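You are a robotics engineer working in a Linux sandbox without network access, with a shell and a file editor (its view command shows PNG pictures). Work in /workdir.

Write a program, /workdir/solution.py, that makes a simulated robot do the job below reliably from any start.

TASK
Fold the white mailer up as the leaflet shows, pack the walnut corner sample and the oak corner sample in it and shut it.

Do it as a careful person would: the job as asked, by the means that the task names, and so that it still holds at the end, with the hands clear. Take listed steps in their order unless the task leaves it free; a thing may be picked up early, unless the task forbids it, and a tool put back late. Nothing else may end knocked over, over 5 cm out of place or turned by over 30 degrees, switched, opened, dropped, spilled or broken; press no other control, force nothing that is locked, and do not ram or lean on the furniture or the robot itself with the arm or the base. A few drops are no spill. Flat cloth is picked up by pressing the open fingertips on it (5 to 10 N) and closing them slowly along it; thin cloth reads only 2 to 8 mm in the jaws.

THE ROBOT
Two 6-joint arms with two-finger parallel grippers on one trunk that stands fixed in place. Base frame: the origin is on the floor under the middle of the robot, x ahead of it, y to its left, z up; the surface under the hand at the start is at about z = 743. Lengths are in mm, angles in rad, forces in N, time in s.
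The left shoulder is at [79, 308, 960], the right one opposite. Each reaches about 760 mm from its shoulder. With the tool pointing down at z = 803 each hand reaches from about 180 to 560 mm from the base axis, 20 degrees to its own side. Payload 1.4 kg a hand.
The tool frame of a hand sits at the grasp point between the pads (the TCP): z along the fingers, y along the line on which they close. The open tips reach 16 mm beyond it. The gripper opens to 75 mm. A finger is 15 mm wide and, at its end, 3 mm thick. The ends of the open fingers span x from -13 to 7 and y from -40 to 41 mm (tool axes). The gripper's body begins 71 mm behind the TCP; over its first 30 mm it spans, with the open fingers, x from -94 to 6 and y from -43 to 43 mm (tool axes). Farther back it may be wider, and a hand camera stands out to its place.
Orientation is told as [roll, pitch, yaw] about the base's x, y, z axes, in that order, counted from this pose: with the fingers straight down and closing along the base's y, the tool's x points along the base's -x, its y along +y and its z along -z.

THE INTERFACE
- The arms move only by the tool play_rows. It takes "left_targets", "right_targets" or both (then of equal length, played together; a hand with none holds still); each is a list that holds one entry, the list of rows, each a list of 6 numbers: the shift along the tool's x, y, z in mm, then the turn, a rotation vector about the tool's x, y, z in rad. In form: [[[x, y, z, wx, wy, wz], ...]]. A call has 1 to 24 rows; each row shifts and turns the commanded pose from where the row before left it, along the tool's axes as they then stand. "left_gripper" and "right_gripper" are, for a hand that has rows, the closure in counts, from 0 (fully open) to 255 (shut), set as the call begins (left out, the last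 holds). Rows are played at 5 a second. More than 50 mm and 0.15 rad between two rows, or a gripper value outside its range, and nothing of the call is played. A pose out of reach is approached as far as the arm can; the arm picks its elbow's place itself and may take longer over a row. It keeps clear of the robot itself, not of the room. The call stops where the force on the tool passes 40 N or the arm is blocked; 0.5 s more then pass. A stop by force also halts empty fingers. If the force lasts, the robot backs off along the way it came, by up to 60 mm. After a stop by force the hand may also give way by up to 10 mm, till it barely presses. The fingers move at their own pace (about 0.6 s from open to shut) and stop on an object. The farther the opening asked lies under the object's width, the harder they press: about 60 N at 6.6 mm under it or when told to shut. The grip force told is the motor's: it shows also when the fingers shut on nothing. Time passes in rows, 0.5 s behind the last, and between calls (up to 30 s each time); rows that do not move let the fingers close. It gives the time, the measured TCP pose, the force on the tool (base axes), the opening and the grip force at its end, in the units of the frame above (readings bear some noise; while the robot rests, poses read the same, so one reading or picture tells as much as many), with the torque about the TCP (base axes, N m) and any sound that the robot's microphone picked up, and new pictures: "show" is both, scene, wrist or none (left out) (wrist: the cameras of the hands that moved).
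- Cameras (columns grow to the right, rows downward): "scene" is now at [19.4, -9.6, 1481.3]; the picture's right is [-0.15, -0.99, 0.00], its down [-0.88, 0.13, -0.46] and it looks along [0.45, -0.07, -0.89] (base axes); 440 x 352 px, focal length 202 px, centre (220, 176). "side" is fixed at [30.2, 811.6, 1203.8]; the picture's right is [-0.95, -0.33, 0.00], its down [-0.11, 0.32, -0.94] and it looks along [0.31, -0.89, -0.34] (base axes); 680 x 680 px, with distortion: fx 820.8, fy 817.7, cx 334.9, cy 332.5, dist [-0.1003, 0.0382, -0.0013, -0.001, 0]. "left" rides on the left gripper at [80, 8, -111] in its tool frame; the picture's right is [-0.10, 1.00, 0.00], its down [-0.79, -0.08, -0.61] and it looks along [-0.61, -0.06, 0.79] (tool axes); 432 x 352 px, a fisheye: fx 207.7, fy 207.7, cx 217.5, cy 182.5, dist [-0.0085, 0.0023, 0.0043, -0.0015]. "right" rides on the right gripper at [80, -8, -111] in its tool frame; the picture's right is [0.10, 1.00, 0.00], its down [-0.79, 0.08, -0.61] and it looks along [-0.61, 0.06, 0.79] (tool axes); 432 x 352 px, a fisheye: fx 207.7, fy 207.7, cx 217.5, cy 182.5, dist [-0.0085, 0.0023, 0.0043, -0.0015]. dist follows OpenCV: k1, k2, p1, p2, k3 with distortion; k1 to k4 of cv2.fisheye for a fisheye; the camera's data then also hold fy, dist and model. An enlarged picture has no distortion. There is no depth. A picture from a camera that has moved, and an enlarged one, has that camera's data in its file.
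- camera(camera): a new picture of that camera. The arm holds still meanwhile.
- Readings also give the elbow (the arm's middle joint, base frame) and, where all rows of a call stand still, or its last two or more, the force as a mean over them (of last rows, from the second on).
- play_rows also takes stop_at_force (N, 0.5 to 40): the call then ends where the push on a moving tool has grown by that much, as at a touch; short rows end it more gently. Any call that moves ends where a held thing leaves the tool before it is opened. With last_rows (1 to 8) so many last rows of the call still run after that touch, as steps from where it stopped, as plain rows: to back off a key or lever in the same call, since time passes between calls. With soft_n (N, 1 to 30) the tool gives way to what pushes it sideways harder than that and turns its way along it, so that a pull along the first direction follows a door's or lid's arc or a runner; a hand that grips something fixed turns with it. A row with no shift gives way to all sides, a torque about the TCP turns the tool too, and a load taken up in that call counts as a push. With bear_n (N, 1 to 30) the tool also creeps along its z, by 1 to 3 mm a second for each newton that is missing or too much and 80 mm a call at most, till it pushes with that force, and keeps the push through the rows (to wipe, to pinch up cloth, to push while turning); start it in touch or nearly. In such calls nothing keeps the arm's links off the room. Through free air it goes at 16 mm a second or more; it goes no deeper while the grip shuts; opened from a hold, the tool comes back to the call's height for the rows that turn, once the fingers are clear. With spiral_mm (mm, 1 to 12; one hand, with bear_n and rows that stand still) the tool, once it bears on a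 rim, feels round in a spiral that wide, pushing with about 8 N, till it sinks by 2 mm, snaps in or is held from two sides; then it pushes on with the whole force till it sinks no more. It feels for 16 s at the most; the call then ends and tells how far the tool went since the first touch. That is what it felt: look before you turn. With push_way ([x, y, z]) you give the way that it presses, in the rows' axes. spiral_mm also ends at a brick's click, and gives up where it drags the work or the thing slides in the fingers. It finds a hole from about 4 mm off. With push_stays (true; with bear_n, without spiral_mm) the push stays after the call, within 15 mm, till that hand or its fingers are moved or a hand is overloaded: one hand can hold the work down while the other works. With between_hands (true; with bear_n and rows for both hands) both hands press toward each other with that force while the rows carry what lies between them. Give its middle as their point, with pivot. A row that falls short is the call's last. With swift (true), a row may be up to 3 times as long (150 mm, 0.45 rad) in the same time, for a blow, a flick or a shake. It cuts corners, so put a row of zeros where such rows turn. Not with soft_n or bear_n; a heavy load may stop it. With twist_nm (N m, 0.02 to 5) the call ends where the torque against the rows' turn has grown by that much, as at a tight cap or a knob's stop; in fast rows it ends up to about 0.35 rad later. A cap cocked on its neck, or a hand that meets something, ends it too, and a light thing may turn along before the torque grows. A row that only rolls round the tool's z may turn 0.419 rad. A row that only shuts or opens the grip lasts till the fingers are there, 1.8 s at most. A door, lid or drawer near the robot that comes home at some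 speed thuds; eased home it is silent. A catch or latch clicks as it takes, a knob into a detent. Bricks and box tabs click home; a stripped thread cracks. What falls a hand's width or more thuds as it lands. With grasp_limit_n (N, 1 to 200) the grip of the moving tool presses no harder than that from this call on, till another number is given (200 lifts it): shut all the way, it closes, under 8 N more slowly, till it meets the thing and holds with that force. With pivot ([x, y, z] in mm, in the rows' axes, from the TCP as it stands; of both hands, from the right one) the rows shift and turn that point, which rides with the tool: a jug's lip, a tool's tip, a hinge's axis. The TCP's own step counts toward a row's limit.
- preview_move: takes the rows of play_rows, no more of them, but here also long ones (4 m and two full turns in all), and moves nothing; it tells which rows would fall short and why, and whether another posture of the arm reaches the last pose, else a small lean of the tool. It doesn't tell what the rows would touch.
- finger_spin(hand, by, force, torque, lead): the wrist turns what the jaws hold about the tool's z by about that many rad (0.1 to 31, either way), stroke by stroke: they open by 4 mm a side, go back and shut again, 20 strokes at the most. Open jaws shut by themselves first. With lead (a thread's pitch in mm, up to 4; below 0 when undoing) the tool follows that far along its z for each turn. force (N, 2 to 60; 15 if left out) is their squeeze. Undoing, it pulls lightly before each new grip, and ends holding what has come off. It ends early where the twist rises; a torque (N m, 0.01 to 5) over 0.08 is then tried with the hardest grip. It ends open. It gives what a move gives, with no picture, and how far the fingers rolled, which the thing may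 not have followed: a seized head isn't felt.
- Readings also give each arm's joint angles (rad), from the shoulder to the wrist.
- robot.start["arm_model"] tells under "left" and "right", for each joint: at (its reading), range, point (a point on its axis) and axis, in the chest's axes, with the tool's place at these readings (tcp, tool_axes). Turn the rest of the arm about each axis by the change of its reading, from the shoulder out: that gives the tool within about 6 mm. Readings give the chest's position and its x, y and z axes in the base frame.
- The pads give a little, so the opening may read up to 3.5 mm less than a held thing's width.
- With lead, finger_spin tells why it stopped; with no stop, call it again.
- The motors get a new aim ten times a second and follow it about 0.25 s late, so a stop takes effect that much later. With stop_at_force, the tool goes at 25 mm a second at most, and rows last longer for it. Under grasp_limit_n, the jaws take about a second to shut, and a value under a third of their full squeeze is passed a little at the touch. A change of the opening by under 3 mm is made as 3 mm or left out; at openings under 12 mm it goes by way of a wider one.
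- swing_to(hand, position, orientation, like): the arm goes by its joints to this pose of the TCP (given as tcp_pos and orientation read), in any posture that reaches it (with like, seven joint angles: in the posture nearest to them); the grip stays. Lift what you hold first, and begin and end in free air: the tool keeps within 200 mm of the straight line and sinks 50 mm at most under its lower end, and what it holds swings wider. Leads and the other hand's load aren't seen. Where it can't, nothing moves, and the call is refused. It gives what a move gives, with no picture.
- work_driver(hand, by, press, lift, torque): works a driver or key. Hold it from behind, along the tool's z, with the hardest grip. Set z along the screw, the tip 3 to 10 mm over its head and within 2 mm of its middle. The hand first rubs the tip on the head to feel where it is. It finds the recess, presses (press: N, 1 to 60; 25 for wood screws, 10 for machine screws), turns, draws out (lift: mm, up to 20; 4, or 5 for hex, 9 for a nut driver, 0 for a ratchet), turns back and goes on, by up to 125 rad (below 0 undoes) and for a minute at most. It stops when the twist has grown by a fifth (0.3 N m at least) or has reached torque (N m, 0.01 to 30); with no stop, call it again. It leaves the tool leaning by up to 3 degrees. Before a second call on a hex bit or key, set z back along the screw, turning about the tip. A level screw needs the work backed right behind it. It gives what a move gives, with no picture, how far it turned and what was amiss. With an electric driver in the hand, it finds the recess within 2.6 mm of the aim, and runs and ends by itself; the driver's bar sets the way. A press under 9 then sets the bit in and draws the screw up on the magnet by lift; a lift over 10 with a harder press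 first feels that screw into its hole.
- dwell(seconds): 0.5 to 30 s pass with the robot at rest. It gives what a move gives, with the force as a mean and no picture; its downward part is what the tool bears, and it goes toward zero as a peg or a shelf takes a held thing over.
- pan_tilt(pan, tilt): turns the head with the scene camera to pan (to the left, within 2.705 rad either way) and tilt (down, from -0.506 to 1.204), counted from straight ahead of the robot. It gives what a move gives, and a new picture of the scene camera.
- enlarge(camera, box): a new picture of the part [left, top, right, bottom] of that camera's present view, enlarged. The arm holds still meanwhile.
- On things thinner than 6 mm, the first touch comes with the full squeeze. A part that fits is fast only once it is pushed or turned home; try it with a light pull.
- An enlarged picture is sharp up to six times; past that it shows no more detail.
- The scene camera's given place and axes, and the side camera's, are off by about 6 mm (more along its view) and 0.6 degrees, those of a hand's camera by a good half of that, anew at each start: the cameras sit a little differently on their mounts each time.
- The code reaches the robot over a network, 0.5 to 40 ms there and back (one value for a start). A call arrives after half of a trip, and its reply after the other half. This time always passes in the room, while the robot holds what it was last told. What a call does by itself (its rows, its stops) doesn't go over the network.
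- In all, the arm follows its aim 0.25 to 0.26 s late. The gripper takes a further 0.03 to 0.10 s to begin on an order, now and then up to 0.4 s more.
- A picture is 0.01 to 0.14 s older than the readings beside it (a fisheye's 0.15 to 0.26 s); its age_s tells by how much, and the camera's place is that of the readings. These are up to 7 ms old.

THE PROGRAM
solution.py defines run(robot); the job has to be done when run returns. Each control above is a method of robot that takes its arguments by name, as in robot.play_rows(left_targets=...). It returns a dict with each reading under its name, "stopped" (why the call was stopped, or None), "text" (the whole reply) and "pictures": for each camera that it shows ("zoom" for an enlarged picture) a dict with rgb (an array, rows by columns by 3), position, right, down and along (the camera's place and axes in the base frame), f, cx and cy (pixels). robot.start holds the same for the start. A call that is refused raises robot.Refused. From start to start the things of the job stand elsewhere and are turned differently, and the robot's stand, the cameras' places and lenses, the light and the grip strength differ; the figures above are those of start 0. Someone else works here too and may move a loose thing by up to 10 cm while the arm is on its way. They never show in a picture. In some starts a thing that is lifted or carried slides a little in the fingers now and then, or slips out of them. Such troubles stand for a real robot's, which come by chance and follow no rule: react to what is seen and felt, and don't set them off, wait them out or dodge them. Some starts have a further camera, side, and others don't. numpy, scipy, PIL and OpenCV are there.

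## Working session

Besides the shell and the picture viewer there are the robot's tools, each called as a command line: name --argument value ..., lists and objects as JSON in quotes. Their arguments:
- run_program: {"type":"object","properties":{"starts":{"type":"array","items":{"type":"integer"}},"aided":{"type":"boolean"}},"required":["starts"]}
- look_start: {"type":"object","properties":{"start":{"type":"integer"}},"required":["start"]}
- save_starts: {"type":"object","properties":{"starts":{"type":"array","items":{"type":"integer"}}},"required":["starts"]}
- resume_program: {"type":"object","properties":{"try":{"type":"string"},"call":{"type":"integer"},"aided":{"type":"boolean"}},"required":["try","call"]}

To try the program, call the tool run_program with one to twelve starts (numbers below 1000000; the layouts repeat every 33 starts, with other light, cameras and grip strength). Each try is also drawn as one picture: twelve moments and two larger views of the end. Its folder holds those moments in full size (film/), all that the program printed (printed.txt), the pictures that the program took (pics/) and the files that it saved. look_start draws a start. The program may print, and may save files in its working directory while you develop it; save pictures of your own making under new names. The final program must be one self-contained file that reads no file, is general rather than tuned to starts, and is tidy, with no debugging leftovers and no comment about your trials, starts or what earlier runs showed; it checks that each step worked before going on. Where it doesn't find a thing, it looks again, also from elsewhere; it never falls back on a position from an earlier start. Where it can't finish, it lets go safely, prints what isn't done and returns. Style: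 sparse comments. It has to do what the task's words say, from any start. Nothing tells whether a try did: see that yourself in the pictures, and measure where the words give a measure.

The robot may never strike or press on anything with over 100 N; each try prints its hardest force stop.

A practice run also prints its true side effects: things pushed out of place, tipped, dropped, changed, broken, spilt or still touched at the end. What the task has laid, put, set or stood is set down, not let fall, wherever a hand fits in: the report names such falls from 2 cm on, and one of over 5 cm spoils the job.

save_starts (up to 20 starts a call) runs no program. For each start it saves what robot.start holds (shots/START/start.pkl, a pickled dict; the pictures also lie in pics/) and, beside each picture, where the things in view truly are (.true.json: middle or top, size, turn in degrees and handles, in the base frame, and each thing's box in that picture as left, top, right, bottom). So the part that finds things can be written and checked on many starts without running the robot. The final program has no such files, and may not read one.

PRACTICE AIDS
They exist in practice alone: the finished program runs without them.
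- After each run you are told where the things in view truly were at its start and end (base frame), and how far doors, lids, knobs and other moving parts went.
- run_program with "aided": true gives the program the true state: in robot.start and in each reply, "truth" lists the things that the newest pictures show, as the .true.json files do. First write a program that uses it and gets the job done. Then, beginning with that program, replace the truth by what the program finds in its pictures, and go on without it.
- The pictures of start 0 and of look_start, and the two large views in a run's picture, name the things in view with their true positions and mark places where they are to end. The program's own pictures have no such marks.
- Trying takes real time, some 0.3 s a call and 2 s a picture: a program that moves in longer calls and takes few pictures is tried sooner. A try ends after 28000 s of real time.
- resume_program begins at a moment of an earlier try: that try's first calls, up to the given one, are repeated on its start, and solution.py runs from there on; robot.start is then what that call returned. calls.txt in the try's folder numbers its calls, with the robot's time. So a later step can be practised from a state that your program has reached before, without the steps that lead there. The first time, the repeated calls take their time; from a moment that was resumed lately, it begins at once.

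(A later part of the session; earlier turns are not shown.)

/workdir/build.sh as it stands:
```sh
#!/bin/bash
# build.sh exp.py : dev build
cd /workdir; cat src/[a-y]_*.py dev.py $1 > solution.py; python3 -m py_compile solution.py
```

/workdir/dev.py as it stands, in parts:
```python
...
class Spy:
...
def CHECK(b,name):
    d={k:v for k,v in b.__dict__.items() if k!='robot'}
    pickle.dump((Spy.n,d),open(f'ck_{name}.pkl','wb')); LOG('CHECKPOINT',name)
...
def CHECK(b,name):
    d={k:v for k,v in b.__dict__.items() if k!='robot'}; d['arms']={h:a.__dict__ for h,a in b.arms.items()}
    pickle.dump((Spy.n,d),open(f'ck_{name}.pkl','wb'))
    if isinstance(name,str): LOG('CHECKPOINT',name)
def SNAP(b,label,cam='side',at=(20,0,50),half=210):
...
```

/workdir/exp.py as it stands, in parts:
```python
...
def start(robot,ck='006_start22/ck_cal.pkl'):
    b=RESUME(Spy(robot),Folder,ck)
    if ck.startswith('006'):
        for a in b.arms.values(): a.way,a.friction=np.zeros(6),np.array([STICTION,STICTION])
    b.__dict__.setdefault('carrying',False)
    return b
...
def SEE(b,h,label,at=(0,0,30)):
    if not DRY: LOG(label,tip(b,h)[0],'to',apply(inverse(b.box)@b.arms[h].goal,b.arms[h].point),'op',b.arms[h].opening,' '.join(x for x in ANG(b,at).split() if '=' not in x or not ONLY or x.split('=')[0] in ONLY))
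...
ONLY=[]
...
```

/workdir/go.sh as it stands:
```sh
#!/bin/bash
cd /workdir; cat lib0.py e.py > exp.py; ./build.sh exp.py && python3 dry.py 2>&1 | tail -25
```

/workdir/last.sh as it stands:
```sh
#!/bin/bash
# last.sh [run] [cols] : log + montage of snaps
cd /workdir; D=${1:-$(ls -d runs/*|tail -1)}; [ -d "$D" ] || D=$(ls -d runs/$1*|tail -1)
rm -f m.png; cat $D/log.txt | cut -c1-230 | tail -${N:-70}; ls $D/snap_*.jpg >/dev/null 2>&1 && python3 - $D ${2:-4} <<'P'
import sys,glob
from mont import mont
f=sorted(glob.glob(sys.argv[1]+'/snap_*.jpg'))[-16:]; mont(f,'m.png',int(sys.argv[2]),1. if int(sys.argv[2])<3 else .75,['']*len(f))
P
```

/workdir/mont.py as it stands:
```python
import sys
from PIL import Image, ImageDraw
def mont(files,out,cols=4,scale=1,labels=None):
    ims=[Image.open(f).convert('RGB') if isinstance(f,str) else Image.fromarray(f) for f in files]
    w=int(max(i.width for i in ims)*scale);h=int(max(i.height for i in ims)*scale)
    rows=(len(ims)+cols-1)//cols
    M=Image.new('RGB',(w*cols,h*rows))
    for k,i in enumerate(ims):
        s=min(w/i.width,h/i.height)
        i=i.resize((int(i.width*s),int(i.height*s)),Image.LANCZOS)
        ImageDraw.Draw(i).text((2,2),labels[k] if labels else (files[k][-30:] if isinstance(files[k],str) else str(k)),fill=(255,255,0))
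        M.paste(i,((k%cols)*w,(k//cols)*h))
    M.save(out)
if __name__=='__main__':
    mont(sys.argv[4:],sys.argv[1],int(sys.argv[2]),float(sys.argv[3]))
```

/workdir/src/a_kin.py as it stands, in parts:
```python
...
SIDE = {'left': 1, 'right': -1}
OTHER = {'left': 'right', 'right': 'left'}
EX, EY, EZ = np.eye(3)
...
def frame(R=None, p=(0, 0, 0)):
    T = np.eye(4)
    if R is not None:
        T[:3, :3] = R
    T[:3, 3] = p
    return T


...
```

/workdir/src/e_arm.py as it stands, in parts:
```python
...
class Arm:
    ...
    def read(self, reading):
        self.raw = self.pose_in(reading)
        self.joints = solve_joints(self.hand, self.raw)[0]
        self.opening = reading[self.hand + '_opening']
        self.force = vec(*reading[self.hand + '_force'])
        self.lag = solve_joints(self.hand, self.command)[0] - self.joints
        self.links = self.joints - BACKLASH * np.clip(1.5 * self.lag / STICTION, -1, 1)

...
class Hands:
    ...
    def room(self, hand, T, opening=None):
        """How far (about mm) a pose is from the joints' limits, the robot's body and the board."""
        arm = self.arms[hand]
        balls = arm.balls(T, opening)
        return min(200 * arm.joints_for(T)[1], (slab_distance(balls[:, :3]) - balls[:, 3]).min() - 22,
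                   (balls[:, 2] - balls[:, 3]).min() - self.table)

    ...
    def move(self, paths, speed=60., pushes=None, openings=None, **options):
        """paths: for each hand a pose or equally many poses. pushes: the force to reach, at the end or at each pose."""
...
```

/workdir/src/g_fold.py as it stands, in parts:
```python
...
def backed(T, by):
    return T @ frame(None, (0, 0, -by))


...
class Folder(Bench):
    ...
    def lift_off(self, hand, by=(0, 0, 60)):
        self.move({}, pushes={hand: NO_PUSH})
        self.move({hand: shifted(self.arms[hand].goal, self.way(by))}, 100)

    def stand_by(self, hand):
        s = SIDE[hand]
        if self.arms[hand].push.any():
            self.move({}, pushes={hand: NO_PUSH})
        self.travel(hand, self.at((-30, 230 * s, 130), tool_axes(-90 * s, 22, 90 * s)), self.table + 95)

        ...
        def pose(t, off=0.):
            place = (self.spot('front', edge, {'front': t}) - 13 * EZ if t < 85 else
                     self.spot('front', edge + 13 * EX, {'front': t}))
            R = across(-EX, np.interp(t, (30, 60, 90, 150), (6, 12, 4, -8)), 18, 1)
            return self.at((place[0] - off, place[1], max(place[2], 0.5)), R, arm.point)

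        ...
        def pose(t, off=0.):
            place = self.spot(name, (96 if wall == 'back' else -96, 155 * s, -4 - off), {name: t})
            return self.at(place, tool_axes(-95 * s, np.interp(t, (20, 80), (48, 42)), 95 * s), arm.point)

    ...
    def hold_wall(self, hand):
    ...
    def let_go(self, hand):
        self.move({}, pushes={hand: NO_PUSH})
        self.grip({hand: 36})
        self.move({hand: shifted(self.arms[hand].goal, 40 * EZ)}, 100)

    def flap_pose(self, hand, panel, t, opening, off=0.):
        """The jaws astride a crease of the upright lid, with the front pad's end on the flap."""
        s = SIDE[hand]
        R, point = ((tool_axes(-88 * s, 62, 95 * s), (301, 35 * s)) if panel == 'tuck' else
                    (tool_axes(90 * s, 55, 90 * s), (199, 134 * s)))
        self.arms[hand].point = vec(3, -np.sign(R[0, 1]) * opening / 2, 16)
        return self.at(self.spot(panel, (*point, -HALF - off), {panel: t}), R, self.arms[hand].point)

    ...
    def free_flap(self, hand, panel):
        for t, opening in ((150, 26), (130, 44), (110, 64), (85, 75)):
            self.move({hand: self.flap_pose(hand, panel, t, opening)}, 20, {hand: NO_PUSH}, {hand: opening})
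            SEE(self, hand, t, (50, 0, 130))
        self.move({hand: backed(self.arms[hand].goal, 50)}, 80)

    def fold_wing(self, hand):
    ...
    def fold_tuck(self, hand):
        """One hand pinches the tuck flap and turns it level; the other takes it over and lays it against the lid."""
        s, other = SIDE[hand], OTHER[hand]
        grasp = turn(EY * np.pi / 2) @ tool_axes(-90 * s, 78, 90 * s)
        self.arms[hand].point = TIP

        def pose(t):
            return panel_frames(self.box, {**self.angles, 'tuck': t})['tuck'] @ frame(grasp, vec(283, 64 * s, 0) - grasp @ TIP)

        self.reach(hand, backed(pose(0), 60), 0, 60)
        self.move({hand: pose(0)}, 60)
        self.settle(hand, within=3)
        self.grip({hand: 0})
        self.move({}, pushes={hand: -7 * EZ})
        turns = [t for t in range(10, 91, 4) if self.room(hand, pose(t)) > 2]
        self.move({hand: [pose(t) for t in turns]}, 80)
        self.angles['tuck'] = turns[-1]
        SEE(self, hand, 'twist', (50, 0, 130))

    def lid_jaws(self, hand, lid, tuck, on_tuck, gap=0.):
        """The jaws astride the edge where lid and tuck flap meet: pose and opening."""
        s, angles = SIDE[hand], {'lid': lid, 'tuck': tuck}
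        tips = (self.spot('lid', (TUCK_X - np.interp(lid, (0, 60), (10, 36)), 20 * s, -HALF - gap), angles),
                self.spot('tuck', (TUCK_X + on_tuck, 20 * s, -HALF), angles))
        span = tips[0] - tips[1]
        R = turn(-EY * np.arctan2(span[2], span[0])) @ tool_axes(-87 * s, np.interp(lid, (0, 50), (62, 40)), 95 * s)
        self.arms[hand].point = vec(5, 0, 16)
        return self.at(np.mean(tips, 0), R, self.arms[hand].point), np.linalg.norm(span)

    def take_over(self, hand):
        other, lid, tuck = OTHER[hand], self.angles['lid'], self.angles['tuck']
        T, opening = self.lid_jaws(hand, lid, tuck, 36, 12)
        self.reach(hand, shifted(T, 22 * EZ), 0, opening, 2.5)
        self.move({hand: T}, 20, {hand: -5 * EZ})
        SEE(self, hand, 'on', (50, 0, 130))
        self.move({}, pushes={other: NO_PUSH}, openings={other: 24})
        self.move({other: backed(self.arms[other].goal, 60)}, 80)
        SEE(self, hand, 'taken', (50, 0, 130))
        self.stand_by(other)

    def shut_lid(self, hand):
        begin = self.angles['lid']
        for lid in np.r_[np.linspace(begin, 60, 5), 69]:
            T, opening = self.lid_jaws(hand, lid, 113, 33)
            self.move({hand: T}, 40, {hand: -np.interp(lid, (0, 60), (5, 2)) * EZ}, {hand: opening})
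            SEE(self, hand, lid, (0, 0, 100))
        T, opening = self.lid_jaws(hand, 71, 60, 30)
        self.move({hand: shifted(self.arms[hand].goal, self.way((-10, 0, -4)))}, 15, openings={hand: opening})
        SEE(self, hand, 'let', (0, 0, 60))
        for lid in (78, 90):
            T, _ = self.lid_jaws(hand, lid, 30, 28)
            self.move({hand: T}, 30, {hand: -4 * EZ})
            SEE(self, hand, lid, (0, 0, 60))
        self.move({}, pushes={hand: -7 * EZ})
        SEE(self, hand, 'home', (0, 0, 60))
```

View /workdir/m.png

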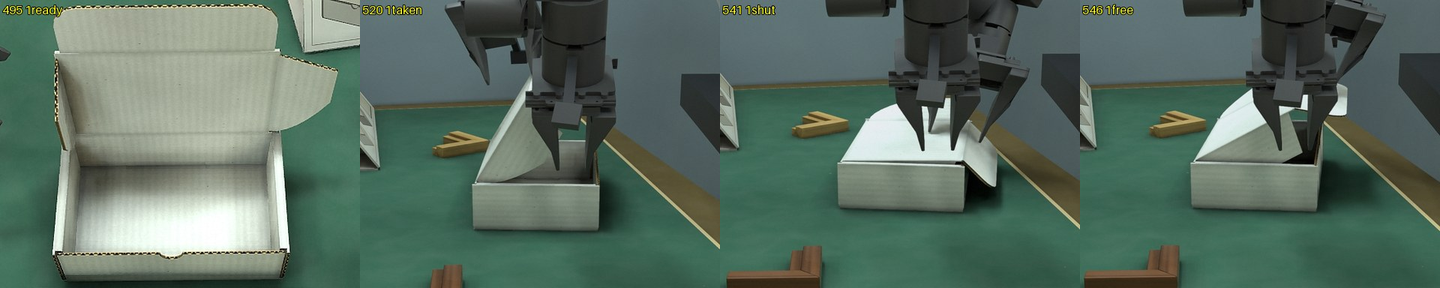

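```bash
cd /workdir
python3 - <<'E'
p='/workdir/src/g_fold.py'; s=open(p).read()
s=s.replace("(199, 134 * s)))","(np.interp(t, (40, 110), (low, 197)), np.interp(t, (60, 110), (136, 134)) * s)))")
s=s.replace("def flap_pose(self, hand, panel, t, opening, off=0.):","def flap_pose(self, hand, panel, t, opening, off=0., low=176):")
s=s.replace("self.move({hand: self.flap_pose(hand, panel, t, opening)}, 20,","self.move({hand: self.flap_pose(hand, panel, t, opening, low=197)}, 20,")
s=s.replace("{**self.angles, 'tuck': t})['tuck'] @ frame(grasp","{**self.angles, 'lid': lid - t / 9, 'tuck': t})['tuck'] @ frame(grasp")
s=s.replace("s, other = SIDE[hand], OTHER[hand]\n        grasp","s, lid = SIDE[hand], self.angles['lid']\n        grasp")
s=s.replace("range(10, 91, 4) if self.room(hand, pose(t)) > 2","range(10, 100, 4) if self.room(hand, backed(pose(t), 40)) > 2")
s=s.replace("self.lid_jaws(hand, lid, tuck, 36, 12)","self.lid_jaws(hand, lid, tuck, 41, 12)")
s=s.replace("""self.move({hand: T}, 20, {hand: -5 * EZ})
        SEE(self, hand, 'on', (50""","""self.move({hand: T}, 20, {hand: -8 * EZ})
        SEE(self, hand, 'on', (50""")
s=s.replace("self.lid_jaws(hand, lid, 113, 33)\n            self.move({hand: T}, 40, {hand: -np.interp(lid, (0, 60), (5, 2)) * EZ}","self.lid_jaws(hand, lid, 124, 37)\n            self.move({hand: T}, 40, {hand: -np.interp(lid, (0, 60), (6, 2)) * EZ}")
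s=s.replace("np.interp(lid, (0, 60), (10, 36)), 20 * s","np.interp(lid, (0, 60), (max(10, tuck - 102), 36)), 20 * s")
s=s.replace("self.angles['tuck'] = turns[-1]","self.angles.update(lid=lid - turns[-1] / 9, tuck=turns[-1])")
open(p,'w').write(s)
E
cat > e.py <<'E'
def run(robot):
    b=start(robot,'092_start22/ck_432.pkl'); ONLY.extend('lid tuck Rwing Lwing'.split())
    for h in (R,L):
        if h==L: b.hold_wall(OTHER[h]); b.look()
        b.fold_wing(h); b.free_flap(h,h+' wing'); b.let_go(OTHER[h]); b.stand_by(OTHER[h]); b.angles[h+' wing']=90; b.look()
    b.fold_tuck(L); CHECK(b,Spy.n); b.take_over(R);  SNAP(b,'1taken','side',(0,0,90))
    b.shut_lid(R); SNAP(b,'1shut','side',(0,0,60))
    b.lift_off(R,(0,0,70)); b.look(); SNAP(b,'1free','side',(0,0,60))
    b.robot.dwell(seconds=20); b.look()
E
./go.sh
```

```text
dry ok
```

resume_program --try "092_start22" --call 432 --aided true

```text
start 22: the program ran to its end; ended at 736 s after 115 calls; force stops 0; side effects: sample mailer lid is still touched; sample mailer flap is still touched; picture: runs/093_start22/film.png
truly, at the start (base frame, mm): white mailer middle [394.0, 32.0, 758.0], turned -81.0 degrees; walnut corner sample middle [514.0, 326.0, 766.0], turned -88.0 degrees; white mailer inside top [398.0, 32.0, 759.0], turned -81.0 degrees; oak corner sample middle [520.0, -260.0, 766.0], turned -50.0 degrees; white mailer left front ear middle [277.0, 150.0, 758.0], turned to -0.0 degrees (shut 90.0, open 0.0); white mailer left outer wall middle [372.0, 170.0, 758.0], turned to 0.0 degrees (shut 90.0, open 0.0); white mailer left wall top middle [366.0, 204.0, 758.0], turned to -0.0 degrees (shut 90.0, open 0.0); white mailer left inner wall middle [361.0, 238.0, 758.0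], turned to -0.0 degrees (shut 90.0, open 0.0); white mailer front wall middle [297.0, 16.0, 758.0], turned to 0.0 degrees (shut 90.0, open 0.0); white mailer left back ear middle [468.0, 180.0, 758.0], turned to 0.0 degrees (shut 90.0, open 0.0); white mailer back wall middle [491.0, 47.0, 758.0], turned to 0.0 degrees (shut 90.0, open 0.0); white mailer right front ear middle [320.0, -117.0, 758.0], turned to -0.0 degrees (shut 90.0, open 0.0); white mailer left lid wing middle [568.0, 182.0, 758.0], turned to 0.0 degrees (shut 90.0, open 0.0); white mailer right outer wall middle [416.0, -106.0, 758.0], turned to 0.0 degrees (shut 90.0, open 0.0); white mailer lid middle [586.0, 63.0, 758.0], turned to -0.0 degrees (shut 90.0, open 0.0); packing work board middle [523.0, -49.0, 752.0], turned -81.0 degrees
truly, at the end (base frame, mm): white mailer middle [353.0, 24.0, 758.0], turned -93.0 degrees; walnut corner sample middle [514.0, 326.0, 766.0], turned -88.0 degrees; white mailer inside top [357.0, 24.0, 759.0], turned -93.0 degrees; oak corner sample middle [522.0, -250.0, 766.0], turned -53.0 degrees; white mailer tuck flap middle [342.0, 25.0, 937.0], turned to 76.7 degrees (shut 90.0, open 0.0); white mailer lid middle [394.0, 22.0, 881.0], turned to 20.7 degrees (shut 90.0, open 0.0); white mailer right lid wing middle [380.0, -96.0, 879.0], turned to 21.4 degrees (shut 90.0, open 0.0); white mailer right wall top middle [348.0, -81.0, 821.0], turned to 94.9 degrees (shut 90.0, open 0.0); white mailer left lid wing middle [397.0, 143.0, 882.0], turned to 6.1 degrees (shut 90.0, open 0.0); white mailer back wall middle [419.0, 21.0, 790.0], turned to 91.2 degrees (shut 90.0, open 0.0); white mailer right inner wall middle [348.0, -77.0, 789.0], turned to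 84.5 degrees (shut 90.0, open 0.0); white mailer front wall middle [286.0, 27.0, 789.0], turned to 89.5 degrees (shut 90.0, open 0.0); white mailer right outer wall middle [348.0, -84.0, 790.0], turned to 89.6 degrees (shut 90.0, open 0.0); white mailer right front ear middle [311.0, -79.0, 788.0], turned to 89.6 degrees (shut 90.0, open 0.0); white mailer left wall top middle [358.0, 129.0, 821.0], turned to 92.7 degrees (shut 90.0, open 0.0); white mailer left outer wall middle [358.0, 133.0, 790.0], turned to 89.6 degrees (shut 90.0, open 0.0)
truly, parts that move: white mailer left front ear turns from 90 (shut) to 0 (open) degrees: -0 at the start, -0 to -0 on the way, -0 at the end; white mailer left outer wall turns from 90 (shut) to 0 (open) degrees: 0 at the start, 0 to 89.6 on the way, 89.6 at the end; white mailer left wall top turns from 90 (shut) to 0 (open) degrees: -0 at the start, -0 to 92.9 on the way, 92.7 at the end; white mailer left inner wall turns from 90 (shut) to 0 (open) degrees: -0 at the start, -0 to 86.6 on the way, 86.6 at the end; white mailer front wall turns from 90 (shut) to 0 (open) degrees: 0 at the start, 0 to 91.2 on the way, 89.5 at the end; white mailer left back ear turns from 90 (shut) to 0 (open) degrees: 0 at the start, 0 to 0 on the way, 0 at the end; white mailer back wall turns from 90 (shut) to 0 (open) degrees: 0 at the start, 0 to 91.3 on the way, 91.2 at the end; white mailer right front ear turns from 90 (shut) to 0 (open) degrees: -0 at the start, -0 to 89.6 on the way, 89.6 at the end
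```

```bash
cd /workdir && N=50 ./last.sh "" 4
```

```text
[438] 130 [ 57.5 -91.  131.3] to [ 40.4 -74.4 131.5] op 33.4 (404,33,8) t2 Lwing=9 lid=8 Rwing=38
[440] 150 [ 67.9 -85.6 130.6] to [ 49.9 -65.7 131.1] op 23.2 (407,36,10) t2 Lwing=9 lid=6 Rwing=38
[442] 175 [ 72.4 -63.3 129.1] to [ 65.  -60.3 130.6] op 0.0 (404,34,8) t1 lid=3 Rwing=37
[444] 150 [ 59.2 -67.2 130.9] to [ 49.9 -65.7 131.1] op 25.8 (401,32,7) t2 Lwing=9 lid=10 Rwing=36
[446] 130 [ 51.  -72.3 132.5] to [ 40.4 -74.4 131.5] op 43.3 (399,30,6) t2 Lwing=9 lid=11 Rwing=36
[448] 110 [ 45.8 -82.  136.4] to [ 34.5 -85.8 131.7] op 64.2 (397,28,4) t3 Lwing=9 lid=9 Rwing=36
[450] 85 [  42.8 -104.2  136.6] to [  32.  -101.8  131.8] op 74.9 (397,28,4) t3 Lwing=9 lid=8 Rwing=36
[458] look  (397,29,5) t0 Linner=86 Lwing=9 Louter=90 Ltop=93 lid=1 Rfe=90 Rinner=96 Rwing=36 Router=90 Rtop=84
[467] look  (399,29,5) t0 back=91 front=90 Linner=86 Lwing=9 Louter=90 Ltop=93 lid=1 Rfe=90 Rinner=96 Rwing=36 Router=90 Rtop=84
[470] TEXT left hand out of reach, approached as far as the arm can: row 1 (row 1: the arm can't take that pose from this posture; short by 0.0 mm and 0.052 rad)
[474] 130 [ 30.4  82.7 120.6] to [ 34.2  74.4 129.6] op 33.4 (399,29,5) t0 Lwing=16 lid=1
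[476] 150 [ 44.5  78.3 121.5] to [ 43.7  65.7 129.9] op 22.8 (401,27,4) t0 Lwing=10 lid=2
[478] 175 [ 62.2  76.4 122.4] to [ 58.8  60.3 130.3] op 2.7 (402,26,4) t0 Lwing=2 lid=2
[480] 150 [ 47.1  76.7 121.6] to [ 43.7  65.7 129.9] op 25.5 (402,26,4) t0 Lwing=15 lid=4
[482] 130 [ 29.8  78.3 120.1] to [ 34.2  74.4 129.6] op 44.5 (402,26,4) t0 Lwing=16 lid=4
[484] 110 [ 20.1  90.  116.7] to [ 28.2  85.8 129.4] op 64.2 (402,26,4) t0 Lwing=10 lid=1
[486] 85 [ 17.6 105.6 118. ] to [ 25.8 101.8 129.3] op 74.9 (402,26,4) t0 Lwing=10 lid=1 Rwing=36
[494] look  (402,26,4) t0 back=91 Linner=87 Lwing=10 Louter=90 Ltop=93 lid=1 Rfe=90 Rinner=96 Rwing=36 Router=90 Rtop=84
[507] twist [ 51.   65.8 188.4] to [ 61.9  64.  191.3] op 2.3 (395,31,-2) t6 Lwing=10 lid=7 Rwing=36 tuck=90
[512] on [ 66.5 -21.5 182.7] to [ 71.3 -20.  186. ] op 54.7 (395,31,-2) t5 Lwing=10 lid=6 Rwing=36 tuck=91
[515] taken [ 63.3 -20.9 179.4] to [ 71.3 -20.  186. ] op 54.7 (395,31,-2) t3 Lwing=10 lid=5 Rwing=36 tuck=100
[517] SNAP 1taken
[519] -9.79 [ 55.8 -20.2 180.4] to [ 67.8 -20.  172.8] op 33.1 (396,32,-2) t3 Lwing=10 lid=4 Rwing=36 tuck=114
[521] 7.66 [ 21.8 -16.3 176.5] to [ 34.9 -20.  167.5] op 33.1 (396,32,-2) t0 Lwing=10 lid=15 Rwing=36 tuck=109
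[523] 25.11 [  2.  -14.4 163. ] to [  5.9 -20.  151.6] op 33.1 (396,32,-2) t0 Lwing=10 lid=20 Rwing=35 tuck=114
[525] 42.55 [ -8.6 -13.  151.3] to [-16.6 -20.  128.2] op 36.5 (396,32,-3) t0 Lwing=10 lid=26 Rwing=32 tuck=122
[527] 60.0 [-10.4  -9.  130.2] to [-30.5 -20.   99.5] op 36.5 (396,32,-3) t0 Lwing=10 lid=34 Rwing=25 tuck=140
[529] 69.0 [-14.7  -7.4 120.1] to [-35.1 -20.   84.1] op 36.9 (396,32,-3) t0 Lwing=10 lid=41 Rwing=16 tuck=145
[531] let [-33.5 -11.7  95.5] to [-45.1 -20.   80.1] op 58.9 (393,31,-3) t1 Lwing=4 lid=49 Rwing=6 tuck=78
[533] 78 [  0.4 -16.4 118.6] to [-57.1 -20.   81.6] op 60.0 (390,30,-4) t7 Lwing=6 lid=27 Rwing=21 tuck=87
[535] 90 [-12.3 -14.  106.4] to [-58.3 -20.   55.7] op 60.4 (390,30,-4) t5 Lwing=6 lid=37 Rwing=19 tuck=86
[537] home [-11.4 -14.9 103.4] to [-58.3 -20.   55.7] op 60.4 (390,30,-4) t8 Lwing=6 lid=42 Rwing=12 tuck=86
[538] SNAP 1shut
[540] STOPPED stopped in row 4 (right hand): the held thing left the tool; the comma [0.4, -0.5, 0.4] [1.0, -0.2, 1.0]
[543] look  (353,24,-3) t0 back=91 front=90 Lwing=6 Louter=90 Ltop=93 lid=21 Rfe=90 Rinner=84 Rwing=21 Router=90 Rtop=95 tuck=77
[544] SNAP 1free
[547] look  (353,24,-3) t0 back=91 front=90 Lwing=6 Louter=90 Ltop=93 lid=21 Rfe=90 Rinner=84 Rwing=21 Router=90 Rtop=95 tuck=77
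```

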